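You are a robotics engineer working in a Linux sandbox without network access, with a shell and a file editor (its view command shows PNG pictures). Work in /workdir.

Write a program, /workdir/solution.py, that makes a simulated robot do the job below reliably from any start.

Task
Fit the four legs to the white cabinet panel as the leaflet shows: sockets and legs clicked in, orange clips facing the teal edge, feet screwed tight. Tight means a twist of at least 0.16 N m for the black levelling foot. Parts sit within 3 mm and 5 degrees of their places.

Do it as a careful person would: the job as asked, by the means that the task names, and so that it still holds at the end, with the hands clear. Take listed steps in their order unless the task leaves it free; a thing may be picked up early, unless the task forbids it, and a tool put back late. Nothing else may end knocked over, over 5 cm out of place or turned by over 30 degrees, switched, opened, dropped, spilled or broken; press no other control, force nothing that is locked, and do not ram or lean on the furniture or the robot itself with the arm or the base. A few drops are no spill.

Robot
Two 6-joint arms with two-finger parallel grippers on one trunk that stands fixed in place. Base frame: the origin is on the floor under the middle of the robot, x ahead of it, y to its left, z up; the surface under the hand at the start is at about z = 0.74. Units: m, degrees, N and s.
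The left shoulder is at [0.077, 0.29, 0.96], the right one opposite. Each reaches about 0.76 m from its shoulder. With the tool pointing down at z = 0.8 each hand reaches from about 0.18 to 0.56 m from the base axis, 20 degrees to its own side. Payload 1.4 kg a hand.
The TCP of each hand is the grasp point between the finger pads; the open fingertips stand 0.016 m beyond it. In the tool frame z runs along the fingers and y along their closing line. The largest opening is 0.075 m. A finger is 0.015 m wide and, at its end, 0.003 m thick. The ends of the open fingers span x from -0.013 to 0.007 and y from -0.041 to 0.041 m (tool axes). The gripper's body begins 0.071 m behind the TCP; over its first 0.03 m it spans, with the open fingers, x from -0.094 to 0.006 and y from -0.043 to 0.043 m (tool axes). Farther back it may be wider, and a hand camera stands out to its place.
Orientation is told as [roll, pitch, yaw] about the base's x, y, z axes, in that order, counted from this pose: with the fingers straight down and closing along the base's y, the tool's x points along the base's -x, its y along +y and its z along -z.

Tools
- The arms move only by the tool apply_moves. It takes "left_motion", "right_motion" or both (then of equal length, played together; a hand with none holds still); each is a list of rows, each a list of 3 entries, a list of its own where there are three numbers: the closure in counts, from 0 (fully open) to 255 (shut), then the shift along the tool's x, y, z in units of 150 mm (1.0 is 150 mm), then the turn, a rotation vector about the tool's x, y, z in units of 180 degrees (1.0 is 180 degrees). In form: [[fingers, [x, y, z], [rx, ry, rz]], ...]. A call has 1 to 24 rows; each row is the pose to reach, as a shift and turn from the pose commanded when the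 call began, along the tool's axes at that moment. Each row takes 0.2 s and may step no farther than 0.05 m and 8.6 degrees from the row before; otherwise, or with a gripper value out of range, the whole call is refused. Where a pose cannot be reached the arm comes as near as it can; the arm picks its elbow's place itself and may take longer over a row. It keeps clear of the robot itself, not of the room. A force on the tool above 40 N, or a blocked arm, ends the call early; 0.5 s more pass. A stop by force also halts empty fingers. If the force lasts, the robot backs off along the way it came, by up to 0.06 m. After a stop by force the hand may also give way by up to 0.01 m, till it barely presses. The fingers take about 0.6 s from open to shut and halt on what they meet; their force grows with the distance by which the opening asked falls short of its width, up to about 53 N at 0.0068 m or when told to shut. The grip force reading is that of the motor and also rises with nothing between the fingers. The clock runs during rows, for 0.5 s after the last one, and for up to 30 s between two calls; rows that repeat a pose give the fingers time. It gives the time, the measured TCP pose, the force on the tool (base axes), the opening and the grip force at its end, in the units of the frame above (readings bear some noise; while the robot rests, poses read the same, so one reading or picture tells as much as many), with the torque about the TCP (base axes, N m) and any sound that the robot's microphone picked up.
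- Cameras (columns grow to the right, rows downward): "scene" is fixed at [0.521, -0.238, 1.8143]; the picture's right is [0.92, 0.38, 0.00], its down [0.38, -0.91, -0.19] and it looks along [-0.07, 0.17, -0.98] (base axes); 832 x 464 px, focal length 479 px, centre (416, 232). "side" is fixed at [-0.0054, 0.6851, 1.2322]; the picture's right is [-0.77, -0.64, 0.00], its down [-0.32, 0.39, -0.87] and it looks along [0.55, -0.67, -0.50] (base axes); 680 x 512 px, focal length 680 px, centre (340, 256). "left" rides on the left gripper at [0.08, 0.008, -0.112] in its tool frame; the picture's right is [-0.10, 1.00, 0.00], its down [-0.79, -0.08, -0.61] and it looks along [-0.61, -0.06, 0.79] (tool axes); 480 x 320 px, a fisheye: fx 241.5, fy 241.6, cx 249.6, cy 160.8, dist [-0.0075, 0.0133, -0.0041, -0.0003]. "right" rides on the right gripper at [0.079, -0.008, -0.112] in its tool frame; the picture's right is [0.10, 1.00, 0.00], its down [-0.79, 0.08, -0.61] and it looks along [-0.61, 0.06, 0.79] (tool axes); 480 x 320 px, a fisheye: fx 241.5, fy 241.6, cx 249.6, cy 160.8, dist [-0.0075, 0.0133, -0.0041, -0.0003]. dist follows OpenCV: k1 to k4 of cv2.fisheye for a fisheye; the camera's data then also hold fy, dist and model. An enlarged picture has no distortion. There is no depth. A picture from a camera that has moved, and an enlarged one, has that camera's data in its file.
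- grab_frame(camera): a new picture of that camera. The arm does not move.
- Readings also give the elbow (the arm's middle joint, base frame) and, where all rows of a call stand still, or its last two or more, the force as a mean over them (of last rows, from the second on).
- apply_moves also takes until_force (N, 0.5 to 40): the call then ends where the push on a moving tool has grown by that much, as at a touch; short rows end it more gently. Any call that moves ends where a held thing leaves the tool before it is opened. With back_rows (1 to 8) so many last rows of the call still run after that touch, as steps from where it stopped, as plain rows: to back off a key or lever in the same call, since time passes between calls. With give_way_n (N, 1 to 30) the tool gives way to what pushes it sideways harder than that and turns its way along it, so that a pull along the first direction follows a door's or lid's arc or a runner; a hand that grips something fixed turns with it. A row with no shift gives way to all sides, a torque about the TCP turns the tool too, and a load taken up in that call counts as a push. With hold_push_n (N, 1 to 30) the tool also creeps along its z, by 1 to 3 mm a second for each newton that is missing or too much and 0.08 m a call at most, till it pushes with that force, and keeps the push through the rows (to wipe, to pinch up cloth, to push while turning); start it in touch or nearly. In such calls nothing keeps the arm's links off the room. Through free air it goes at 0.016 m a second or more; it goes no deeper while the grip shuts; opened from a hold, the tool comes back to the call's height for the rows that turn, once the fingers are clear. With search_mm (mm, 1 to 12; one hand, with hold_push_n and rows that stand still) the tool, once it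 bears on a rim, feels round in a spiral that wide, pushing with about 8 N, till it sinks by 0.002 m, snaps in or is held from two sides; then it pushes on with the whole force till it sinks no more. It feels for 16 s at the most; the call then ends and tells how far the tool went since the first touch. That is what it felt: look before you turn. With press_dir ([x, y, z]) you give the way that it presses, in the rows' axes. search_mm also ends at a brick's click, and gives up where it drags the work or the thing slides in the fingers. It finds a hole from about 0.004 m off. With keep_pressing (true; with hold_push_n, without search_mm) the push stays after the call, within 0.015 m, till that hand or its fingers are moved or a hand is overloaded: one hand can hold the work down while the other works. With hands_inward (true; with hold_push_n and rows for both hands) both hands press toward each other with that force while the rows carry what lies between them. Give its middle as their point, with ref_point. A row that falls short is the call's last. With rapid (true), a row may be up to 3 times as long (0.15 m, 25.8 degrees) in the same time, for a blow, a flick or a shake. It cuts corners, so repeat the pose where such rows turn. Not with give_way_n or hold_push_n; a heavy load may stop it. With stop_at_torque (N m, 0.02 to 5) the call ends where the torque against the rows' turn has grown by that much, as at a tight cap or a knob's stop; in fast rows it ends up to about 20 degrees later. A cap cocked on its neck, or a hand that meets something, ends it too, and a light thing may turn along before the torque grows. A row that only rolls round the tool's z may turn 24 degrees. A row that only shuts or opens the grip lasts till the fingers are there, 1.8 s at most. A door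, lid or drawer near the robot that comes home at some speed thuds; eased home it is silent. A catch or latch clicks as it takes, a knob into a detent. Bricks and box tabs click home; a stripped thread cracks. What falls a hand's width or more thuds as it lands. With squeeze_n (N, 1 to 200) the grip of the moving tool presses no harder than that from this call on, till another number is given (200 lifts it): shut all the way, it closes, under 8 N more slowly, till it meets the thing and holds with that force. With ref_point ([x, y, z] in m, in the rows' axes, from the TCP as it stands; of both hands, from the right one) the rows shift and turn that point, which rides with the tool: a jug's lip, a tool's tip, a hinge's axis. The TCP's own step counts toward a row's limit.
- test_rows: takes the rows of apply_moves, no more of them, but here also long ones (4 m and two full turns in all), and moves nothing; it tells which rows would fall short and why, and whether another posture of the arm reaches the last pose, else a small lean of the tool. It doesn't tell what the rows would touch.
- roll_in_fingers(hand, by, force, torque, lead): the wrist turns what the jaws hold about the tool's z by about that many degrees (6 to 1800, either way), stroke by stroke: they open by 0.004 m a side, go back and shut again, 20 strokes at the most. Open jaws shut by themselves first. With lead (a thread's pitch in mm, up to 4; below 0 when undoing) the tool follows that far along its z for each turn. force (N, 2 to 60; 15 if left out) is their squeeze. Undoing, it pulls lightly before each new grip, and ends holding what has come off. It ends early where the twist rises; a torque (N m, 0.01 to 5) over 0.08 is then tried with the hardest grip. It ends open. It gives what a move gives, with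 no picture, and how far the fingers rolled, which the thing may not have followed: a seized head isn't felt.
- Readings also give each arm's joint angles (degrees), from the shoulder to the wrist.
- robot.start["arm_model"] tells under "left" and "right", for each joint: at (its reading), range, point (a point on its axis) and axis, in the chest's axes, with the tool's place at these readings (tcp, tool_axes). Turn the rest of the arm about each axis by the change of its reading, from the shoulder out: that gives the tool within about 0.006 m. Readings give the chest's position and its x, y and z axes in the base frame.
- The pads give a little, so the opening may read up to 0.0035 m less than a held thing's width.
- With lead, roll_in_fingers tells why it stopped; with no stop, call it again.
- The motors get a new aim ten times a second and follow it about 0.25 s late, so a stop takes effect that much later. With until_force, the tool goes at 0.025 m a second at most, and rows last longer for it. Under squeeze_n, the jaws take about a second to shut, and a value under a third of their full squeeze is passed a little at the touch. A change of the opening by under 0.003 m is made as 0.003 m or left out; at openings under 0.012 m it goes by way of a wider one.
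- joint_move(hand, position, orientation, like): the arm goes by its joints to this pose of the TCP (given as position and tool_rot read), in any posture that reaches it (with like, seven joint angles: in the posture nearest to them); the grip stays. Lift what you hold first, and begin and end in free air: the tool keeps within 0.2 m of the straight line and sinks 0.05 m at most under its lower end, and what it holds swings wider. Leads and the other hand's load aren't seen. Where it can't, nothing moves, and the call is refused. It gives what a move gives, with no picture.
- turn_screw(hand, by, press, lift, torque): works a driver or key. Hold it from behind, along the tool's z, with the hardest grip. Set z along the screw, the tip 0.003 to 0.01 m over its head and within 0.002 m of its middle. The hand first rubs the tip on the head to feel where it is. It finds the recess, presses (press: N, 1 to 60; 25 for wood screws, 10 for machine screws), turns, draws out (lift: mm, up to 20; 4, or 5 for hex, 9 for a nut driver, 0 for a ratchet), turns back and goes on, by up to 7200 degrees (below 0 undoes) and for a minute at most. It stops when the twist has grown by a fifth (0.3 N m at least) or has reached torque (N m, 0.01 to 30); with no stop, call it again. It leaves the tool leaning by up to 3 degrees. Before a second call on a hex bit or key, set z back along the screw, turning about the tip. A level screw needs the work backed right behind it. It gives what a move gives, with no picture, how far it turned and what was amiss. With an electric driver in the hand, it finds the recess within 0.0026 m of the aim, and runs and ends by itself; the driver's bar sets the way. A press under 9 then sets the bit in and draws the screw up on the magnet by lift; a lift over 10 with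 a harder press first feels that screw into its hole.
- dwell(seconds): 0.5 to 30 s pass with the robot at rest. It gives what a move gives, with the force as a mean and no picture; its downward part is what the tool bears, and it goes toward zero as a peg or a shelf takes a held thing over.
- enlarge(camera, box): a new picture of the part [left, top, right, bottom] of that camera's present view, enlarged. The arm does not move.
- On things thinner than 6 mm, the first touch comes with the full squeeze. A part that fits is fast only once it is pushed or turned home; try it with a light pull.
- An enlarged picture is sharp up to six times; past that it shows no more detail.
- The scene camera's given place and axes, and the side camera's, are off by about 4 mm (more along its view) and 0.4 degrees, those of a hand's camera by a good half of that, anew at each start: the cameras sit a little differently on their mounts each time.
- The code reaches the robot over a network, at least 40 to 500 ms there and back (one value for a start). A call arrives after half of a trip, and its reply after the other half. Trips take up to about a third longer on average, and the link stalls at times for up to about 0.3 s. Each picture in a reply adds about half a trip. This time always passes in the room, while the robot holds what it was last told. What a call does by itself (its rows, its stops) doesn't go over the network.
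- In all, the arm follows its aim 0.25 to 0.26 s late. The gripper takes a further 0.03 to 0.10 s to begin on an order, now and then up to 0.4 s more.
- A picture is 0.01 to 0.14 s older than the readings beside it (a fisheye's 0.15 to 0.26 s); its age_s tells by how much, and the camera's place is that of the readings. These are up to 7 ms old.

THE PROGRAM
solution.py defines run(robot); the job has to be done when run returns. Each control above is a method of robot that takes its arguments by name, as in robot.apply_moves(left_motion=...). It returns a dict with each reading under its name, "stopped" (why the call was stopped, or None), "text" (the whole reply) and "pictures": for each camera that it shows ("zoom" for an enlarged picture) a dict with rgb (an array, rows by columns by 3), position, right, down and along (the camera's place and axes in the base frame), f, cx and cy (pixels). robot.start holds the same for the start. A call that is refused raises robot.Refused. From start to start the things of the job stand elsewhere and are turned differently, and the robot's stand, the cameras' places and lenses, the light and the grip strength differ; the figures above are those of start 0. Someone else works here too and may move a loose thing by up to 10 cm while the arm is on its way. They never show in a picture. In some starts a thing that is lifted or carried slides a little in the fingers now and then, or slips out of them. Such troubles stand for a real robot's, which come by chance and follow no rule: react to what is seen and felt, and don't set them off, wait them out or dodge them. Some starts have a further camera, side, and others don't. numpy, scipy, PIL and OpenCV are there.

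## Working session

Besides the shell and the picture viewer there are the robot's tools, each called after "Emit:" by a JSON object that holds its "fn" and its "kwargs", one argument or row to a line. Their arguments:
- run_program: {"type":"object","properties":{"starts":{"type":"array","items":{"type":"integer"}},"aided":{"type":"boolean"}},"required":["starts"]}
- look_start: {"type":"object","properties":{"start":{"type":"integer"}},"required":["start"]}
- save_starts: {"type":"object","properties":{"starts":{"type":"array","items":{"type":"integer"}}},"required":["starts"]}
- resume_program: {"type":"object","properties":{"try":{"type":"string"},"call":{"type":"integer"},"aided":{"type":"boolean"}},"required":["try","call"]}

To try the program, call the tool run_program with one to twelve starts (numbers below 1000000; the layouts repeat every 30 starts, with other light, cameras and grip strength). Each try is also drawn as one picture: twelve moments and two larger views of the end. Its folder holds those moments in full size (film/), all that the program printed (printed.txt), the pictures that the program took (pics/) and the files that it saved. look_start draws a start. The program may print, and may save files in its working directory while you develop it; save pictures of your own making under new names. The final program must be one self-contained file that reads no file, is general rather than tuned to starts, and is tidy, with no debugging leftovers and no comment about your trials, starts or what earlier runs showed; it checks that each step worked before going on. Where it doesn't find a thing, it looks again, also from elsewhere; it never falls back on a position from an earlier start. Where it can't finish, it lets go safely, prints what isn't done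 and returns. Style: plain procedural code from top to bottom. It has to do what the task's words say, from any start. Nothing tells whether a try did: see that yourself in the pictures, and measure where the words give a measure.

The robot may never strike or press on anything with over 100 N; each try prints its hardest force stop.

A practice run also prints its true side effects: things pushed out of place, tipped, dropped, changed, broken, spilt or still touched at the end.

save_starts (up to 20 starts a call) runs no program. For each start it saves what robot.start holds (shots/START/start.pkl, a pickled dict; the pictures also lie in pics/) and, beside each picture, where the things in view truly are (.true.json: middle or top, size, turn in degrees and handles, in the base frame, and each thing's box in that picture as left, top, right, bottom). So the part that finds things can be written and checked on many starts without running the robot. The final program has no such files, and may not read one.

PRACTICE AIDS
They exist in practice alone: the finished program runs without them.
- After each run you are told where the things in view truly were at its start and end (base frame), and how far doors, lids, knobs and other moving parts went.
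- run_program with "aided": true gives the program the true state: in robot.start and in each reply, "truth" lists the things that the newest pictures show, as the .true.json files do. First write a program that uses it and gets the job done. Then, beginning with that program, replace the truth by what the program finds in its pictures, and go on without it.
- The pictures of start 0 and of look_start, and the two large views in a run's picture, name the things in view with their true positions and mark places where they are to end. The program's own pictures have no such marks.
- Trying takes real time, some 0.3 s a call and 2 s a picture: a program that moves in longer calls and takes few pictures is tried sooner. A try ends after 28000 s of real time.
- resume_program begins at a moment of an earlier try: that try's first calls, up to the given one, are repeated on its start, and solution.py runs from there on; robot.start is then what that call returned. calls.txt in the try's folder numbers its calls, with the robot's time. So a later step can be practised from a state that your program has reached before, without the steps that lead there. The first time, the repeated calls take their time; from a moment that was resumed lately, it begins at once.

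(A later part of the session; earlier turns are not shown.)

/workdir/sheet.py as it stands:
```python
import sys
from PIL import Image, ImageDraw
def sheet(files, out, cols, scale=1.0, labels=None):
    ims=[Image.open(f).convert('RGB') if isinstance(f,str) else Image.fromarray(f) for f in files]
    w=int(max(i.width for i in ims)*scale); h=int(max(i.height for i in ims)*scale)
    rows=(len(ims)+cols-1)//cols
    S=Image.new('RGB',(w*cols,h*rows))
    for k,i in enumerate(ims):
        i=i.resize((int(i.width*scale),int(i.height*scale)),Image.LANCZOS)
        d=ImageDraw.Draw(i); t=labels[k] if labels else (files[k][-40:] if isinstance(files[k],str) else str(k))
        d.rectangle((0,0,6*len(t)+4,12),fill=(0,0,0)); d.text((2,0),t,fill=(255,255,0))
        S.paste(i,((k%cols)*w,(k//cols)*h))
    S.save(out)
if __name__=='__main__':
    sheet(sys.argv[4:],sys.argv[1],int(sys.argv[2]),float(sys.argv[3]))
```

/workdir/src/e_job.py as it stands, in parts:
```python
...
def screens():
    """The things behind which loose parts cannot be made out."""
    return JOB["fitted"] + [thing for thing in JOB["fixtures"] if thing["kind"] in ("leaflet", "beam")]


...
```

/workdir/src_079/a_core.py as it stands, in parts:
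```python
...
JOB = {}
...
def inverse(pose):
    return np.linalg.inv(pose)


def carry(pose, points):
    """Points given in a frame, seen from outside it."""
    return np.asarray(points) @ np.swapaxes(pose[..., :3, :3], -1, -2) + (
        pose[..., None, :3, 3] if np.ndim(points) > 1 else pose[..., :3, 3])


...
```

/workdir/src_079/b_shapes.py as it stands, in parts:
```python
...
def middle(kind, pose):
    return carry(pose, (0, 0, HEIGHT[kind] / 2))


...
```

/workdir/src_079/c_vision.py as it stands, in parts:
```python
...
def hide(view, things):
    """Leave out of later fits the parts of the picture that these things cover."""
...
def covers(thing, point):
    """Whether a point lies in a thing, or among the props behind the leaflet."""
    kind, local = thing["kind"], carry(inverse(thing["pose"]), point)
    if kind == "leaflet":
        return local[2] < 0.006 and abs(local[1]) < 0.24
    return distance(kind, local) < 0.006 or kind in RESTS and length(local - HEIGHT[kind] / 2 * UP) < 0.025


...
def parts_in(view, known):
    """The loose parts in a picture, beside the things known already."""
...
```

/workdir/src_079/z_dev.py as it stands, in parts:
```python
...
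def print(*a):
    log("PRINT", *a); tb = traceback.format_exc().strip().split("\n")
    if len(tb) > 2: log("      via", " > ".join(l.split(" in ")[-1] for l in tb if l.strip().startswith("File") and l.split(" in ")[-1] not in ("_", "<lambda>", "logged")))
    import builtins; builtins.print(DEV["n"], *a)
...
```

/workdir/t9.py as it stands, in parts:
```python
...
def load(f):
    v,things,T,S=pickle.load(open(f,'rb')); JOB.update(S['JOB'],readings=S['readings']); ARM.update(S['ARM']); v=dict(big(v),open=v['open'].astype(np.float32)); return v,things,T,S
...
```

```bash
cd /workdir && cat src/e_job.py | tail -n +451
```

```text
    for above, bar, pose in ((above, bar, pose) for above, bar in rounds for pose in spots):
        release = shift(z=above) @ pose
        cost, index = best_of(picking_costs(hand, {"kind": kind, "pose": release}, turns @ inverse(held["grip"])))
        if cost < bar:
            break
    else:
        raise Setback(f"there is no place to put the {kind} down")
    (near, clear), planned = way_out(kind), release @ turns[index] @ inverse(held["grip"])
    travel(hand, raised(planned, *clear))
    look_in_hand(hand)
    tool = release @ turns[index] @ inverse(held["grip"])
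    if apart(planned, tool)[1] > 25 * DEG:
        raise Setback(f"the {kind} has swung round in the fingers")
    steer(hand, raised(tool, *near), 0.003)
    steer(hand, shift(z=-0.002) @ tool, 0.004)
    let_go(hand)
    JOB["loose"].append({"kind": kind, "pose": pose})
    steer(hand, tool @ shift(z=-HOVER), 0.01)


def set_loose(hand):
    """With no better way to be rid of a part, lower it straight down as far as there is room, and let go."""
    drops, things = shift(z=-np.arange(0.005, 0.4, 0.005)), obstacles()
    tools, room = drops @ tool_pose(hand), distance_to(things, carry(drops, outline(held_part(hand)))).min(1)
    count = np.argmax(np.isinf(rate(hand, tools, gap_of(hand), things)) | (room < 0.003))
    if count:
        drive(hand, motor_angles(hand, tools[:count]), rest=2)
    let_go(hand)


def drag(hand, part, tool, stroke, near, fingertip):
    """Draw a part along the table with the shut fingertips; where one is given, that corner bears on its top."""
    before = middle(part["kind"], part["pose"])
    approach(hand, part, raised(tool, 0.02, HOVER), 0)
    tool = shift(*(middle(part["kind"], part["pose"]) - before)[:2]) @ tool
    steer(hand, raised(tool, *near), 0.002)
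    steer(hand, tool, 0.002)
    for step in np.linspace(0, stroke, 5):
        pulled = shift(*step) @ tool
        if fingertip is None:
            steer(hand, shift(*0.2 * step) @ pulled, 0.005)
        else:
            force = 4 * (0.3 * unit(stroke) - UP)
            move(hand, [motor_angles(hand, shift(z=-0.005) @ pulled, force, fingertip)], 0.2, rest=1)
    part.update(pose=shift(*stroke) @ part["pose"], hidden=False)
    relax(hand)
    steer(hand, raised(pulled, *near))


# ---------------------------------------------------------------- fitting

def insert(hand, hole):
    """Put the held part in at this hole, or on what stands there, and let go of it."""
    held, snaps = ARM[hand]["held"], JOB["snaps"]
    kind = held["kind"]
    top = RIM[kind] - SEAT[kind]
    turns = spin("z", np.arange(0, 1 if kind == "clip" else 360, 5) * DEG)
    look_in_hand(hand)
    for attempt in range(3):
        tools = turns @ inverse(held["grip"])
        cost, index = best_of(placing_costs(hand, kind, hole, tools))
        if np.isinf(cost) or not sits_well(hand, kind):
            break
        travel(hand, shift(z=top + 0.03) @ seat(kind, hole) @ tools[index])
        look_in_hand(hand)
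        tool = turns[index] @ inverse(held["grip"])
        swing = apart(tool, tools[index])[1]
        cramped = swing > 2 * DEG and np.isinf(placing_costs(hand, kind, hole, tool[None])[0])
        if swing > 25 * DEG or cramped or not sits_well(hand, kind):
            continue
        tool = look_at_hole(hand, hole)[1] @ seat(kind, hole) @ tool
        for peck in range(5 + 3 * attempt):
            rim = shift(*0.0014 * np.sqrt(peck) * spin("z", 2.4 * peck + attempt)[:2, 0], top) @ tool
            if enters(hand, rim) and sinks(hand, tool, snaps) or stays_in(hand, tool, rim, snaps):
                relax(hand)
                JOB["fitted"].append({"kind": kind, "pose": seat(kind, hole), "hole": hole, "doubts": 0,
                                      "presses": 0, "turned": 0.0, "fast": JOB["snaps"] > snaps})
                let_go(hand)
                steer(hand, shift(z=top + 0.03) @ tool, 0.012)
                return
        steer(hand, shift(z=top + 0.03) @ tool, 0.01)
        check_grip(hand)
    raise Setback(f"the {kind} does not go in")


def lean_on(hand, tool, force):
    """From about this pose, push down with that force. Returns how far below the pose the tool gets."""
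    lag = ARM[hand]["aim"] - motor_angles(hand, tool)
    drive(hand, lag + pushing(hand, tool, (0, force)), 0.6, rest=2)
    return tool[2, 3] - tool_pose(hand)[2, 3]


def enters(hand, tool):
    """Set the held part on the rim, where the tool has this pose, and push lightly. Returns whether it gives way."""
    steer(hand, shift(z=0.005) @ tool, 0.003)
    for _ in range(4):
        miss = nudge(hand, shift(z=-0.001) @ tool)
        if length(miss[:2]) < 0.001 and miss[2] < 0.001 or miss[2] < -0.003:
            break
    if lean_on(hand, tool, 8 if ARM[hand]["held"]["kind"] == "socket" else 5) > 0.0035:
        return True
    relax(hand)
    return False


def sinks(hand, tool, snaps):
    """Bring a part that has entered down toward its seat, where the tool has this pose. Returns whether it goes."""
    kind = ARM[hand]["held"]["kind"]
    if kind == "socket":
        press(hand, tool, snaps)
        return True
    offset = tool_pose(hand)[:3, 3] - tool[:3, 3]
    tool, goal = shift(*offset[:2] / 2) @ tool, 0.003 if kind == "leg" else 0.0
    for level in np.linspace(offset[2], goal, int(max(offset[2], 0) / 0.02) + 2)[1:]:
        if nudge(hand, shift(z=level) @ tool)[2] > 0.004 and lean_on(hand, shift(z=level) @ tool, 4) < -0.005:
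            relax(hand)
            return False
    return True


def stays_in(hand, tool, rim, snaps):
    """Whether a part that would not go has slipped in as the push eased off, or is caught on its way."""
    pose = tool_pose(hand)
    depth, rest = rim[2, 3] - pose[2, 3], pose[2, 3] - tool[2, 3]
    if JOB["snaps"] > snaps:
        return True
    return depth > 0.005 and (rest < 0.006 or not comes_free(hand, shift(z=depth) @ pose))


def press(hand, tool, snaps, fingertip=None):
    """Press down ever harder, easing off each time, till there is one more snap than this.

    A fingertip on a leg is free to drift and tilt the leg, so each push is aimed against that.
    """
    rest, against = 0, np.zeros(2)
    for force in (14, 18, 22, 26, 30, 35):
        if JOB["snaps"] > snaps:
            return
        aim = shift(*against, tool_pose(hand)[2, 3] - tool[2, 3] - 0.002) @ tool
        stopped = drive(hand, pushing(hand, aim, (rest, force, force, force, 6), fingertip or (0, 0, 0)), 0.8)
        rest = 0 if stopped else 6
        if fingertip:
            against = np.clip(against + 0.8 * (tool - tool_pose(hand))[:2, 3], -0.015, 0.015)


def reach_for(part, tools, costs, gap, ways=((0.008, 0), (0.05, 0))):
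    """Bring the better hand near a fitted part, for the best of these poses. Returns the hand and that pose."""
    tools = part["pose"] @ tools
    rated = np.array([rate(hand, tools, gap, obstacles(), ways, costs(hand, tools)) for hand in HANDS])
    cost, (side, *index) = best_of(rated)
    if np.isinf(cost):
        raise Setback(f"the {part['kind']} cannot be reached")
    hand, tool = HANDS[side], tools[tuple(index)]
    travel(hand, raised(tool, *ways[-1]), gap)
    return hand, tool


def click_socket(socket):
    """Take hold of a socket that stands in its hole and press it home."""
    (tools, costs), snaps = grips("socket"), JOB["snaps"]
    hand, tool = reach_for(socket, tools, lambda hand, tools: costs + strain(hand, tools, 26), OPENING["socket"])
    tool = look_at_hole(hand, socket["hole"])[1] @ tool
    steer(hand, shift(z=0.012) @ tool, 0.002)
    nudge(hand, shift(z=-0.002) @ tool)
    set_fingers(hand, 0)
    press(hand, tool, snaps)
    relax(hand)
    socket["fast"] = JOB["snaps"] > snaps
    set_fingers(hand, OPENING["socket"])
    steer(hand, shift(z=0.04) @ tool, 0.01)
    if not socket["fast"]:
        raise Setback("the socket does not click in")


def click_leg(leg):
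    """Set a leg upright in its socket and press it home with the shut fingertips."""
    snaps, tilts = JOB["snaps"], np.arange(-35, 76, 5) * DEG
    if leg["presses"] == 3:
        pull_out(leg)
        return
    tools = shift(z=HEIGHT["leg"]) @ pointing(np.arange(0, 360, 10)[:, None] * DEG, tilts)
    tools = tools @ shift(-np.clip(0.05 * tilts, -0.008, 0.007), 0, -0.016)
    hand, tool = reach_for(leg, tools, lambda hand, tools: strain(hand, tools, 26) - tools[..., 2, 2] ** 2, 0)
    fingertip = tuple(carry(inverse(tool) @ leg["pose"], HEIGHT["leg"] * UP))
    upright, leaning = (change @ tool for change in look_at_hole(hand, leg["hole"]))
    steer(hand, shift(z=0.012) @ leaning, 0.002)
    nudge(hand, shift(z=-0.002) @ leaning)
    press(hand, upright, snaps, fingertip)
    relax(hand)
    leg.update(fast=JOB["snaps"] > snaps, presses=leg["presses"] + 1)
    steer(hand, shift(z=0.04) @ upright, 0.01)
    if not leg["fast"]:
        raise Setback("the leg does not click in")


def pull_out(leg):
    """Lift a leg out of its socket, to put it in anew. One that holds against the pull is fast after all."""
    tools, costs = grips("leg")
    hand, tool = reach_for(leg, tools, lambda hand, tools: costs, OPENING["leg"], ((0, 0), (0.03, 0), (0.06, 0)))
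    grip = inverse(tool) @ leg["pose"]
    tool = look_at_hole(hand, leg["hole"])[1] @ tool
    steer(hand, shift(z=0.035) @ tool, 0.0015)
    steer(hand, tool, 0.002)
    set_fingers(hand, 0)
    ARM[hand]["held"] = {"kind": "leg", "like": "leg", "grip": grip, "from": leg["pose"]}
    check_grip(hand)
    if comes_free(hand, shift(z=0.06) @ tool):
        JOB["fitted"] = [other for other in JOB["fitted"] if other is not leg]
        raise Setback("the leg was taken out again")
    leg["fast"] = True
    let_go(hand)
    steer(hand, shift(z=0.06) @ tool)


def best_strokes(foot):
    """The hand and the run of poses round the foot, clockwise from above, that turn it best."""
    tools, costs = grips("foot", True)
    tools, best = seat("foot", foot["hole"]) @ tools[::-1], (np.inf,)
    for hand in HANDS:
        rated = rate(hand, tools, OPENING["foot"], obstacles(), ((0, 0), (-0.012, 0), (0.035, 0)), costs)
        for count in range(4, 23):
            runs = np.max([np.roll(rated, -step, 0) for step in range(count)], 0) + 40 / (count - 1)
            cost, (first, style) = best_of(runs)
            if cost < best[0]:
                best = cost, hand, np.roll(tools, -first, 0)[:count, style]
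    if np.isinf(best[0]):
        raise Setback("the foot cannot be turned")
    return best[1:]


def travel_down(angle):
    """How far a foot goes down its thread, which is three turns long, when it is turned by that much."""
    return PITCH * np.minimum(angle / (2 * np.pi), 3)


def screw_tight(foot):
    """Turn the foot down stroke by stroke, slowly toward the end, till two strokes in turn meet a firm twist."""
    hand, tools = best_strokes(foot)
    travel(hand, shift(z=0.035) @ tools[0], OPENING["foot"])
    change = look_at_hole(hand, foot["hole"])[1]
    tools, axis, firm = change @ tools, change @ foot["pose"], 0
    first = travel_down(foot["turned"])
    while firm < 2:
        if foot["turned"] > 5 * 360 * DEG:
            raise Setback("the foot does not come tight")
        left = 2.7 * 360 * DEG - foot["turned"]
        step = 7.5 * DEG if left > 30 * DEG and not firm else 2 * DEG
        span = min((len(tools) - 1) * 7.5 * DEG, 22 * step, left if step > 2 * DEG else np.inf)
        angles = np.linspace(0, span, int(np.ceil(span / step - 1e-6)) + 1)
        sinking = shift(z=first - travel_down(foot["turned"] + angles))
        stroke = sinking @ axis @ spin("z", -angles) @ inverse(axis) @ tools[0]
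        steer(hand, stroke[0], 0.0015)
        set_fingers(hand, 0)
        if abs(gap_of(hand) - WIDTH["foot"]) > 0.004:
            set_fingers(hand, OPENING["foot"])
            raise Setback("the fingers missed the foot")
        start, aims = tool_pose(hand), motor_angles(hand, stroke, -3 * UP)
        move(hand, aims[:1])
        stopped = drive(hand, aims[1:], rest=1, stop_at_torque=0.22)
        turned = -vector_of(tool_pose(hand) @ inverse(start))[5]
        foot["turned"] += turned
        firm = firm + 1 if stopped and (not firm or turned < 10 * DEG) else 1 if stopped else 0
        relax(hand)
        set_fingers(hand, OPENING["foot"])
        move(hand, motor_angles(hand, stroke[:int(turned / angles[1]) + 1][::-1][::int(7.5 * DEG / step)]))
    foot.update(fast=True, pose=shift(z=-travel_down(np.inf)) @ foot["pose"])
    steer(hand, shift(z=0.035) @ tools[0], 0.01)


def turn_clip(clip):
    """Push a fitted clip round on its leg toward the teal edge, with the shut fingers on one end of its plate."""
    side = np.sign(askew(clip))
    turn = -side * min(abs(askew(clip)), (35 - 3 * JOB["setbacks"]) * DEG)
    (touches, costs), ways = clip_touches(side), ((0, 0), (0, 0.02), (0, 0.045), (0, 0.07))
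    clear, turned = spin("z", side * 13 * DEG), dict(clip, pose=clip["pose"] @ spin("z", turn))

    def turning_costs(hand, _):
        pushing_costs = rate(hand, turned["pose"] @ touches, 0, obstacles(clip), costs=costs)
        return rate(hand, turned["pose"] @ clear @ touches, 0, obstacles(clip) + [turned], ways, pushing_costs)

    hand, tool = reach_for(clip, clear @ touches, turning_costs, 0, ways)
    touch, change = inverse(clip["pose"] @ clear) @ tool, look_at_panel(hand, clip["hole"])[1]
    steer(hand, change @ tool @ shift(z=-0.02), 0.002)
    steer(hand, change @ tool, 0.0015)
    for angle in np.linspace(0, turn, int(abs(turn) / (12 * DEG)) + 2):
        steer(hand, change @ clip["pose"] @ spin("z", angle + side * DEG) @ touch, 0.0015)
    clip["pose"] = turned["pose"]
    tool = change @ clip["pose"] @ clear @ touch
    steer(hand, tool, 0.003)
    steer(hand, tool @ shift(z=-0.045))


def askew(clip):
    return heading(inverse(JOB["panel"]["pose"]) @ clip["pose"])


def face_edge(clip):
    """See that a fitted clip faces the teal edge, and turn it where it does not."""
    for attempt in range(7):
        hand = look_over(carry(clip["pose"], box_corners(BOXES["clip"][1])))
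        if hand and look_at_clip(hand, clip):
            if abs(askew(clip)) < min(2.2 + 0.2 * (attempt + JOB["setbacks"]), 3.8) * DEG:
                clip["fast"] = True
                return
            turn_clip(clip)
    raise Setback("the clip is not seen to face the teal edge")


def fit_part(kind, hole):
    """Get a part of this kind to the hole and make it fast, going on from wherever that stands."""
    for turn in range(8):
        for part in stack_at(hole):
            if part["kind"] == kind:
                if not part["fast"]:
                    {"socket": click_socket, "leg": click_leg, "clip": face_edge, "foot": screw_tight}[kind](part)
                return
        loose, fitted = count_of(kind, "loose"), count_of(kind, "fitted")
        time_to_look = turn == 0 and JOB["setbacks"] % 3 == (2 if fitted else 0)
        if not loose or time_to_look and loose + fitted < NEEDED[kind]:
            search(kind)
        plan = choose(kind, hole)
        if not plan:
            for part in JOB["loose"]:
                part["hidden"] = part.get("hidden") and part["kind"] != kind
            raise Setback(f"no {kind} can be reached")
        hand = plan["hand"]
        if "stroke" in plan:
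            drag(hand, plan["part"], plan["tool"], plan["stroke"], plan["near"], plan["fingertip"])
            survey()
        elif pick(hand, plan["part"], plan["tools"], plan["costs"]):
            if "spot" in plan:
                put_down(hand, [plan["spot"]["pose"]])
            else:
                insert(hand, hole)
    raise Setback(f"no good grip on a {kind} was found")


def withdraw(hand):
    """Take the hand straight back to where it last stood free. A part that is caught stays behind."""
    arm = ARM[hand]
    haven, arm["haven"] = arm["haven"], None
    if gap_of(hand) < 0.01:
        arm["held"] = None
    if haven is not None and apart(tool_pose(hand), haven)[0] > 0.015:
        relax(hand)
        if arm["fingers"] == 255 and gap_of(hand) > 0.01 and not arm["held"]:
            set_fingers(hand, min(gap_of(hand) + 0.015, FULL_GAP))
        if arm["held"] and not comes_free(hand, haven):
            let_go(hand)
        nudge(hand, haven)


def start_afresh():
    """Draw the hands back, put down what they hold and look at the table anew."""
    for hand in HANDS:
        withdraw(hand)
        held = ARM[hand]["held"]
        if held:
            held["tries"] = held.get("tries", 0) + 1
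            (put_down if held["tries"] < 4 else set_loose)(hand)
    survey()


def persist(step, *arguments):
    """Try a step till it works, each try from a fresh look at the table. Returns whether it did."""
    for JOB["setbacks"] in range(9):
        try:
            start_afresh()
            step(*arguments)
            return True
        except (Setback, JOB["robot"].Refused) as trouble:
            print(f"Setback: {trouble}.")
    return False


def begin(robot):
    """Note where the cameras sit on the hands, and park both arms."""
    JOB.update(robot=robot, readings=robot.start, chance=np.random.default_rng(0), snaps=0, scene_lift=0.0,
               panel={"kind": "panel", "pose": np.eye(4)}, fixtures=[], loose=[], fitted=[], misses=[])
    for hand in HANDS:
        picture = robot.start["pictures"][hand]
        ARM[hand] = {"errors": np.zeros(len(ERROR_SPREAD)), "fingers": 0, "held": None, "haven": None, "known": False,
                     "camera": inverse(read_pose(hand)) @ camera_pose(picture),
                     "lens": np.array([picture["f"], picture["cx"], picture["cy"]])}
    for hand in HANDS:
        joint_move(hand, PARK[hand])


def fitting_order():
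    """The leaflet's steps, each from the farthest hole to the nearest; holes 2 and 3 lie by the teal edge."""
    places = carry(JOB["panel"]["pose"], HOLES)
    holes = np.argsort(-np.min([length(places - SHOULDER[hand]) for hand in HANDS], 0))
    return [(kind, int(hole)) for kind in NEEDED for hole in holes if kind != "clip" or hole > 1]


def calibrate_arms():
    for hand in HANDS:
        if not ARM[hand]["known"]:
            calibrate(hand)


def check_clips():
    """See that the clips have kept their way while the feet were screwed on."""
    for part in JOB["fitted"]:
        if part["kind"] == "clip":
            face_edge(part)


def leave():
    """See that the hands have let go of everything."""
    if any(ARM[hand]["held"] for hand in HANDS):
        raise Setback("a hand is not empty")


def run(robot):
    begin(robot)
    if not persist(calibrate_arms):
        print("Nothing is done: the work could not be seen well enough.")
        return
    todo = fitting_order()
    while todo and persist(fit_part, *todo[0]):
        todo.pop(0)
    undone = [f"the {kind} at hole {hole}" for kind, hole in todo]
    if not todo and not persist(check_clips):
        undone.append("the way that the clips face")
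    persist(leave)
    print("Not done: " + ", ".join(undone) if undone else "All done.")
```

```bash
cd /workdir && cat t9.py t87.py t95.py; cat src/z_dev.py | head -120
```

```text
exec(open('/workdir/offl.py').read())
np.set_printoptions(precision=1)
def load(f):
    v,things,T,S=pickle.load(open(f,'rb')); JOB.update(S['JOB'],readings=S['readings']); ARM.update(S['ARM']); v=dict(big(v),open=v['open'].astype(np.float32)); return v,things,T,S
if __name__=='__main__':
  for f,hole,H in (('025_start0/z_0069',0,(530,75)),('025_start0/z_0111',0,(530,75)),('025_start0/z_0230',0,(530,75)),('025_start0/z_0268',1,(530,-135)),('020_start0/z_0145',2,(380,75)),('020_start0/z_0246',3,(380,-135))):
    v,things,T,S=load(f'runs/{f}_hole.pkl'); hand=[h for h in HANDS if ARM[h]['held']][0]
    part=held_part(hand); hide(v,[]); r=fit(v,'socket',part['pose'],(0.01,0.01,0.01,0.2,0.2,0.2),(0.003,0.002,0.001,0.001))
    t,_=true_of(T,part); true=np.array(t['centre'])*1000-(*H,758); c=middle('socket',r['pose']); ray=unit(c-v['pose'][:3,3])
    hide(v,[part]+JOB['loose']+JOB['fitted']); p=fit(v,'panel',things[-1]['pose'],(0.02,0.02,0.02,0.1,0.1,0.1),(0.003,0.002,0.001,0.001))
    h0=carry(things[-1]['pose'],HOLES[hole]); h1=carry(p['pose'],HOLES[hole])
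    print(f,'ray',ray,'same pic vs hand pic',(c-middle('socket',part['pose']))*1000,'rel err',(c-h0)*1000-true,'free panel',(h1-h0)*1000, vector_of(p['pose']@inverse(JOB['panel']['pose']))[3:]/DEG)
import sys,os
os.environ['OMP_NUM_THREADS']='1'; os.environ['OPENBLAS_NUM_THREADS']='1'
exec(open('offl.py').read())
new_short=shortfall
def old_short(q,e): return np.zeros(3)
def desc(p): return 'none' if not p else '%s%.1f'%('drag' if 'stroke' in p else 'stage' if 'spot' in p else '',p['cost'])
runs=sorted(glob.glob('runs/063_*')+glob.glob('runs/058_*')+glob.glob('runs/052_*')+glob.glob('runs/056_*'))[int(sys.argv[1])::2]
for run in runs:
    out=[];seen=set();t0=time.time()
    for f in sorted(glob.glob(run+'/s_*.pkl'))[1:]:
        T,S=pickle.load(open(f,'rb')); JOB.update(S['JOB'],readings=S['readings']); ARM.update(S['ARM']); JOB['setbacks']=0
        todo=[(k,h) for k,h in fitting_order() if not any(p['kind']==k for p in stack_at(h))]
        if not todo or todo[0] in seen or todo[0][0]=='foot' and len(seen)>10: continue
        seen.add(todo[0]); r=[]; c=[]
        for shortfall in (old_short,new_short):
            JOB['chance']=np.random.default_rng(1); p=choose(*todo[0]); r.append(desc(p)); c.append(p['cost'] if p else 99)
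        if abs(c[0]-c[1])>0.4 or c[1]==99: out.append('%s%d %s>%s'%(todo[0][0][0],todo[0][1],*r))
    print(run[5:],int(run.split('start')[1])%30,len(seen),'%ds'%(time.time()-t0),[int(ARM[h]['errors'][12]*1000) for h in HANDS],' | '.join(out),flush=True)
exec(open('/workdir/t9.py').read().split("if __name__")[0])
for run in sorted(glob.glob('runs/0[5-6]*_start*')):
    n=int(run.split('start')[1])
    fs=sorted(glob.glob(run+'/s_*.pkl'))
    if n%30 not in (28,23,0,24) or len(fs)<2 or not glob.glob(run+'/cal_*'): continue
    T,S=pickle.load(open(fs[1],'rb')); JOB.update(S['JOB'],readings=S['readings']); ARM.update(S['ARM'])
    corners=carry(JOB['panel']['pose'],top_corners('panel'))
    for h in HANDS:
        e=ARM[h]['errors'].copy(); bad=[];rt=[]
        for k in range(4):
            ARM[h]['errors']=e*0; V=viewpoints(h,corners,10); q0=motor_angles(h,V); ARM[h]['errors']=e
            bad.append(int((slack(motor_angles(h,V))<-0.1).sum())); rt.append(np.abs(motor_angles(h,true_links(h,q0)[:,6])-q0).max()/DEG)
        print(run,h,'unreachable after calibration',bad,'round trip %.1f'%max(rt), 'min elbow %.0f'%(q0[:,2].min()/DEG))


# ================================================================ development only
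import pickle, time, os, traceback
from PIL import Image
DEV = {"n": 0, "truth": {}, "t0": time.time()}
NAMES = {'socket': 'black leg socket', 'leg': 'grey cabinet leg', 'clip': 'orange plinth clip', 'foot': 'black levelling foot', 'panel': 'white cabinet panel'}
np.set_printoptions(precision=1, suppress=True, linewidth=200)
def log(*a):
    open("log.txt", "a").write(f"{DEV['n']} " + " ".join(str(x) for x in a) + "\n")
def hook(name):
    def deco(f):
        old = globals()[name]
        globals()[name] = lambda *a, **k: f(old, *a, **k)
    return deco
@hook("ask")
def _(old, control, **k):
    r = old(control, **k); DEV["n"] += 1
    if control == "dwell" and k["seconds"] > 0.6: log("   dwell")
    if "truth" in r and r.get("pictures"): DEV["truth"] = r["truth"]
    extra = [f"{a}: {v}" for a, v in r.items() if not a.startswith(('left_', 'right_', 'chest', 'time', 'text', 'truth', 'pictures', 'stopped', 'stops', 'taken')) and 'joints allow' not in a and 'times; it' not in a]
    if extra or r.get("stopped"): log("   !", r.get("stopped") or "", extra or "")
    return r
def near_truth(kind, point):
    T = [t for t in DEV["truth"] if t["name"] == NAMES[kind]]
    return min(T, key=lambda t: length(np.array(t["centre"]) - point)) if T else None
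def centre_of(part):
    return middle(part["kind"], part["pose"]) if part["kind"] != "clip" else carry(part["pose"], (0.009, 0, 0.008))
def versus(part):
    t = near_truth(part["kind"], centre_of(part))
    if not t: return ""
    return f"err{(centre_of(part) - t['centre'] - DEV.get('off', 0)) * 1000} tilt {tilt_of(part['pose']):.0f}/{t.get('tilt')}" + (
        f" head {wrap(heading(part['pose']) - (t['yaw'] - 90) * DEG) / DEG:.1f}" if part["kind"] == "clip" else "")
def keep(view, name, things):
    im = np.ascontiguousarray(view["rgb"].astype(np.uint8))
    if "open" in view: im[view["open"] < 0.5, 2] = 160
    for t in things:
        if t["kind"] in HEIGHT:
            for p in visible_edges(view, t["kind"], t["pose"], 0.002)[1]: cv2.circle(im, (int(p[0]), int(p[1])), 1, (0, 255, 0), -1)
    Image.fromarray(im).save(f"z_{DEV['n']:04d}_{name}.jpg", quality=88)
    if name != "survey":
        v = {k: x for k, x in view.items() if k not in ("grey", "panel", "clip")}; v["rgb"] = v["rgb"].astype(np.uint8); v["open"] = v["open"].astype(np.uint8)
        pickle.dump((v, things, DEV["truth"], state()), open(f"z_{DEV['n']:04d}_{name}.pkl", "wb"))
def state():
    return {"JOB": {k: v for k, v in JOB.items() if k not in ("robot", "readings")}, "ARM": ARM, "off": DEV.get("off", 0), "n": DEV["n"],
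            "readings": {k: v for k, v in JOB["readings"].items() if k not in ("pictures", "truth", "text")}}
@hook("hand_view")
def _(old, *a):
    DEV["view"] = old(*a)
    if DEV.get("calibrating"): DEV["calibrating"].append((dict(DEV["view"], rgb=DEV["view"]["rgb"].astype(np.uint8)), pickle.loads(pickle.dumps(state())), DEV["truth"]))
    return DEV["view"]
@hook("sharp_scene")
def _(old, *a):
    DEV["whole_truth"] = DEV["truth"]; DEV["view"] = old(*a); return DEV["view"]
@hook("fit")
def _(old, *a):
    r = old(*a); DEV.setdefault("fits", []).append(r); return r
@hook("survey")
def _(old):
    old(); DEV["truth"] = DEV["whole_truth"]; pickle.dump((DEV["truth"], state()), open(f"s_{DEV['n']:04d}.pkl", "wb"))
    t = near_truth("panel", 0)
    if t: DEV["off"] = (carry(JOB["panel"]["pose"], (0.003, 0, 0)) - t["centre"]) * (1, 1, 0)
    log("survey", "".join(sorted(p["kind"][0] for p in JOB["loose"])), "panel", JOB["panel"]["pose"][:2, 3] * 1000, round(heading(JOB["panel"]["pose"]) / DEG, 1), "off", DEV.get("off", 0) * 1000)
    keep(DEV["view"], "survey", JOB["loose"] + JOB["fitted"] + [JOB["panel"]])
@hook("solve_errors")
def _(old, hand, sights):
    r = old(hand, sights); DEV["cal"] = r; return r
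@hook("calibrate")
def _(old, hand):
    DEV["calibrating"] = [hand]
    try: old(hand)
    finally: log("calibrate", hand, DEV.get("cal", 0) * 1000); pickle.dump(DEV.pop("calibrating"), open(f"cal_{DEV['n']:04d}.pkl", "wb"))
@hook("match")
def _(old, *a):
    DEV["match"] = old(*a); return DEV["match"]
@hook("look_at")
def _(old, hand, part):
    before = dict(part)
    try: old(hand, part)
    finally:
        m = DEV["match"]; log("  look_at", f"share {m['share']:.2f} found {m['outline']:.0f} moved", (centre_of(m) - centre_of(before)) * 1000, f"{np.arccos(np.clip(m['pose'][:3,2]@before['pose'][:3,2],-1,1))/DEG:.0f}deg", versus(m)); keep(DEV["view"], "at", [m])
@hook("look_in_hand")
def _(old, hand, *a):
    before = held_part(hand); DEV["fits"] = []; r = old(hand, *a); m = min(DEV["fits"], key=lambda f: np.abs(f["pose"] - held_part(hand)["pose"]).sum()); R = tool_pose(hand)[:3, :3]
    log("  in_hand", f"share {m['share']:.2f} found {m['outline']:.0f} moved", R.T @ (centre_of(m) - centre_of(before)) * 1000, R.T @ vector_of(m["pose"] @ inverse(before["pose"]))[3:] / DEG, versus(m))
    if len(DEV["fits"]) > 300:
        w = max(DEV["fits"][45:405], key=lambda f: f["merit"]); log("     wide", f"{w['share']:.2f} {w['outline']} m{w['merit']:.0f} swing {np.arccos(w['pose'][:3,2]@before['pose'][:3,2])/DEG:.0f} near m{max(f['merit'] for f in DEV['fits'][:45]):.0f} m{DEV['fits'][405]['merit'] if len(DEV['fits']) > 405 else 0:.0f}")
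    keep(DEV["view"], "hand", [m]); return r
@hook("look_at_hole")
def _(old, hand, hole, *a):
    DEV["fits"] = []
    try: return old(hand, hole, *a)
    finally:
        if len(DEV["fits"]) > 1 and DEV["fits"][1]["kind"] == "panel": log("  narrow", DEV["fits"].pop(0)["outline"])
        m = DEV["fits"][0]; d = carry(m["pose"], HOLES[hole]) - carry(JOB["panel"]["pose"], HOLES[hole])
        log("  at_hole", f"share {m['share']:.2f} found {m['outline']:.0f} moved", d * 1000, vector_of(m["pose"] @ inverse(JOB["panel"]["pose"]))[3:] / DEG,
            *[f"| {p['kind']} {p['share']:.2f} {p['outline']:.0f} top {(carry(inverse(m['pose']), carry(p['pose'], HEIGHT[p['kind']] * UP)) - HOLES[hole] - (SEAT[p['kind']] + HEIGHT[p['kind']]) * UP) * 1000} tilt {tilt_of(inverse(m['pose']) @ p['pose']):.1f}" for p in DEV["fits"][1:]])
        keep(DEV["view"], "hole", DEV["fits"][1:] + [m])
@hook("choose")
def _(old, kind, hole):
    p = old(kind, hole)
    if not p: return p
    log(" plan", p["hand"], f"{p['cost']:.1f}", middle(kind, p["part"]["pose"]) * 1000, f"tilt {tilt_of(p['part']['pose']):.0f}", f"drag {p['stroke'][:2]*1000} top {p['fingertip'] is not None} tool tilt {np.arccos(-p['tool'][2,2])/DEG:.0f}" if "stroke" in p else f"stage {p['spot']['pose'][:2,3]*1000}" if "spot" in p else ""); return p
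@hook("steer")
def _(old, hand, tool, *a):
    n = DEV["n"]; old(hand, tool, *a)
    if DEV.get("verbose"): log("    steer", DEV["n"] - n, (tool_pose(hand)[:3, 3] - tool[:3, 3]) * 1000, f"{apart(tool_pose(hand), tool)[1] / DEG:.1f}deg lag", (ARM[hand]["aim"] - read_angles(hand)) / DEG)
@hook("set_fingers")
def _(old, hand, gap):
    n = DEV["n"]; old(hand, gap)
    if gap == 0 and DEV["n"] > n and gap_of(hand) > 0.002 and not DEV.get("screwing"): log("  shut", gap_of(hand), f"tilt {np.arccos(-tool_pose(hand)[2,2])/DEG:.0f}")
@hook("enters")
def _(old, hand, tool):
    r = old(hand, tool); log("  enters", r, (tool_pose(hand)[:3, 3] - tool[:3, 3]) * 1000, f"tilt {np.arccos(-tool[2,2])/DEG:.0f}"); return r
@hook("sinks")
def _(old, hand, tool, snaps):
    r = old(hand, tool, snaps); log("  sinks", r, (tool_pose(hand)[:3, 3] - tool[:3, 3]) * 1000); return r
@hook("look_at_clip")
def _(old, hand, clip):
    DEV["fits"] = []
```

```bash
cd /workdir && cat offl.py; ls runs/080_start329 | grep -i search; cat > t96.py <<'EOF'
exec(open('/workdir/t9.py').read().split("if __name__")[0])
np.set_printoptions(precision=3,suppress=True)
v,things,T,S=load('runs/080_start329/z_0415_search.pkl')
print([(t['name'],t['centre'],t.get('tilt'),t.get('yaw')) for t in T if 'leg' in t['name'] and 'socket' not in t['name']])
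known=screens()+JOB['loose']
hide(v,known)
old=match
def match(view,kind,point,reach,g=()):
    r=old(view,kind,point,reach,g); print('  match',kind,point,'->',middle(kind,r['pose']),'share %.2f outline %d merit %.0f'%(r['share'],r['outline'],r['merit']),[covers(o,middle(kind,r['pose'])) for o in known if o['kind']=='leaflet'], carry(inverse([o for o in known if o['kind']=='leaflet'][0]['pose']),middle(kind,r['pose']))); return r
print([(p['kind'],p['share'],p['outline']) for p in parts_in(v,known)])
EOF
python t96.py
```

```text
import pickle,glob,sys,time
from sheet import sheet
for f in sorted(glob.glob('/workdir/src/[a-y]_*.py')): exec(open(f).read())
np.set_printoptions(precision=4,suppress=True,linewidth=150)
def big(v): return dict({k:x for k,x in v.items() if k not in('grey','panel','clip','open')},rgb=v['rgb'].astype(np.float32))
def draw(view,things,im=None,col=(0,255,0),sc=1):
    im=np.ascontiguousarray(view['rgb'].astype(np.uint8)) if im is None else im
    for t in things:
        if t['kind'] in HEIGHT or t['kind']=='panel':
            for p in visible_edges(view,t['kind'],t['pose'],0.003)[1]*sc: cv2.circle(im,(int(p[0]),int(p[1])),0,col,-1)
            if t['kind']=='leg': p=project(view,carry(t['pose'],(0,0,0.085)))*sc; cv2.circle(im,(int(p[0]),int(p[1])),3,(255,0,0),-1)
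        elif t['kind'] in BOXES:
            cv2.polylines(im,[(project(view,carry(t['pose'],top_corners(t['kind'])))*sc).astype(np.int32)],True,(0,255,255),1)
    return im
KIND={'socket':'black leg socket','leg':'grey cabinet leg','clip':'orange plinth clip','foot':'black levelling foot'}
def mosaic(D):
    whole=big(D['whole']); zoom=D['tiles'][0]['f']/whole['f']
    view = {"rgb": cv2.resize(whole["rgb"], None, fx=zoom, fy=zoom), "pose": whole["pose"], "f": whole["f"] * zoom, "centre": whole["centre"] * zoom, "hidden": []}
    for t in D['tiles']: paste(view,big(t))
    return view
def true_of(T,part):
    c=middle(part['kind'],part['pose']) if part['kind']!='clip' else carry(part['pose'],(0.009,0,0.008))
    t=min([t for t in T if t['name'] in KIND.values()],key=lambda t:length(np.array(t['centre'])-c))
    return t,c-t['centre']
z_0415_search.jpg
z_0415_search.pkl
z_0418_search.jpg
z_0418_search.pkl
z_0424_search.jpg
z_0424_search.pkl
z_0429_search.jpg
z_0429_search.pkl
z_0434_search.jpg
z_0434_search.pkl
z_0439_search.jpg
z_0439_search.pkl
z_0444_search.jpg
z_0444_search.pkl
z_0447_search.jpg
z_0447_search.pkl
z_0450_search.jpg
z_0450_search.pkl
z_0453_search.jpg
z_0453_search.pkl
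z_0456_search.jpg
z_0456_search.pkl
z_0462_search.jpg
z_0462_search.pkl
[('grey cabinet leg', [0.491, -0.078, 0.813], 0, -164.0), ('grey cabinet leg', [0.342, -0.07, 0.813], 0, -45.0), ('grey cabinet leg', [0.503, 0.132, 0.813], 0, 132.0), ('grey cabinet leg', [0.662, -0.227, 0.756], 90, -91.0)]
  match foot [ 0.707 -0.236  0.758] -> [ 0.685 -0.228  0.765] share 0.61 outline 53 merit 5 [np.True_] [ 0.055 -0.217 -0.046]
  match leg [ 0.707 -0.236  0.758] -> [ 0.666 -0.233  0.755] share 0.85 outline 85 merit 28 [np.True_] [ 0.037 -0.223 -0.035]
  match foot [ 0.674 -0.237  0.758] -> [ 0.681 -0.226  0.758] share 0.56 outline 58 merit 0 [np.True_] [ 0.047 -0.215 -0.046]
  match leg [ 0.674 -0.237  0.758] -> [ 0.662 -0.233  0.755] share 0.97 outline 85 merit 36 [np.True_] [ 0.036 -0.224 -0.031]
  match foot [ 0.647 -0.239  0.758] -> [ 0.633 -0.234  0.765] share 0.37 outline 65 merit -7 [np.True_] [ 0.03  -0.227 -0.002]
  match leg [ 0.647 -0.239  0.758] -> [ 0.661 -0.233  0.755] share 0.95 outline 84 merit 34 [np.True_] [ 0.035 -0.223 -0.03 ]
[]
```

View /workdir/runs/080_start329/z_0415_search.jpg

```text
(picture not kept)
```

```bash
cd /workdir && cat src/b_shapes.py | sed -n 1,70p; ls runs/*/z_*_search.pkl | wc -l; ls runs/*/z_*_search.pkl | cut -d/ -f2 | uniq -c
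```

```text
# ---------------------------------------------------------------- shapes

# Tubes round the z axis: inner radius, outer radius, bottom, top. Boxes: two opposite corners.
TUBES = {
    "socket": [(0, 0.0073, 0, 0.012), (0, 0.0275, 0.012, 0.016), (0.0175, 0.0217, 0.016, 0.040)],
    "leg": [(0, 0.016, 0, 0.064), (0, 0.0155, 0.064, 0.100)],
    "clip": [(0.0168, 0.022, 0, 0.016)],
    "foot": [(0.0168, 0.021, 0, 0.024), (0, 0.0278, 0.024, 0.034)],
    "shoulder": [(0, 0.06, -0.1, 0.065)],
    "mast": [(0, 0.06, 0.8, 1.8)],
}
BOXES = {
    "clip": [((0.021, -0.006, 0, 0.036, 0.006, 0.016)), ((0.036, -0.022, 0, 0.040, 0.022, 0.016))],
    "panel": [(-0.12, -0.15, -0.018, 0.126, 0.15, 0)],
    "rack": [(-0.032, -0.078, -0.016, 0.032, 0.078, 0)],
    "leaflet": [(0, -0.21, -0.02, 0.3, 0.21, 0)],
    "beam": [(-0.08, -0.43, 0.80, 0.165, 0.43, 0.872)],
    "table": [(-2, -2, -1, 2, 2, 0)],
    "cabinet": [(0.1, -1, -0.5, 1.2, -0.015, 0.185)],
}
BODY = [{"kind": "beam", "pose": np.eye(4)}, {"kind": "mast", "pose": np.eye(4)}] + [
    {"kind": "shoulder", "pose": shift(*SHOULDER[hand])} for hand in HANDS]
HEIGHT = {"socket": 0.040, "leg": 0.100, "clip": 0.016, "foot": 0.034, "panel": 0, "beam": 0.872}
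NEEDED = {"socket": 4, "leg": 4, "clip": 2, "foot": 4}
PITCH = 0.004
# The tilts at which a part can come to rest, and at which it may lean on something after a fall.
RESTS = {"socket": (0, 29, 104, 180), "leg": (90, 0), "clip": (0,), "foot": (0, 74, 180)}
LEANS = {"socket": range(15, 180, 25), "leg": (65, 78, 102, 115), "clip": (-20, 20), "foot": range(15, 180, 25)}
# The panel's frame lies in the middle of its white top, with x toward the teal edge.
PANEL_TOP = TABLE + 0.018
HOLES = np.array([(x, y, 0) for x in (-0.075, 0.075) for y in (-0.105, 0.105)])
# Corners of a finger in the tool frame: x, z and its thickness there.
FINGER = ((0.008, 0.018, 0.003), (-0.009, 0.018, 0.003), (0.008, -0.072, 0.024), (-0.094, -0.052, 0.024))
FINGERTIP = np.array([(x, y, 0.016) for x in (-0.008, 0.007) for y in (-0.003, 0.003)])
GRIPPER_BOXES = ((-0.096, -0.047, -0.097, 0.008, 0.047, -0.069), (-0.076, -0.032, -0.15, -0.012, 0.032, -0.097))
CAMERA_TILT = 38 * DEG


def circle(radius, z, count):
    angles = np.arange(count) * 2 * np.pi / count
    return np.stack([radius * np.cos(angles), radius * np.sin(angles), np.full(count, z)], -1)


def box_corners(box):
    return np.array([(box[i], box[j], box[k]) for i in (0, 3) for j in (1, 4) for k in (2, 5)])


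def hull_points(kind, count=12):
    """Points that span a thing."""
    rings = [circle(outer, z, count) for _, outer, *ends in TUBES.get(kind, []) for z in ends]
    return np.concatenate(rings + [box_corners(box) for box in BOXES.get(kind, [])])


def outline(thing):
    return carry(thing["pose"], hull_points(thing["kind"]))


def middle(kind, pose):
    return carry(pose, (0, 0, HEIGHT[kind] / 2))


def distance(kind, points):
    """How far points in a thing's own frame lie outside it."""
    radius, z = np.hypot(points[..., 0], points[..., 1]), points[..., 2]
    excesses = [np.stack([np.maximum(radius - outer, (inner or -1) - radius), np.maximum(low - z, z - high)], -1)
                for inner, outer, low, high in TUBES.get(kind, [])]
    excesses += [np.maximum(np.array(box[:3]) - points, points - box[3:]) for box in BOXES.get(kind, [])]
    return np.min([length(np.maximum(excess, 0)) + np.minimum(excess.max(-1), 0) for excess in excesses], 0)
540
     31 029_start0
    155 033_start61
     20 033_start62
     69 033_start67
     13 033_start69
      6 037_start127
      1 037_start81
     80 043_start160
    124 052_start217
     14 056_start204
     15 063_start277
     12 080_start329
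```

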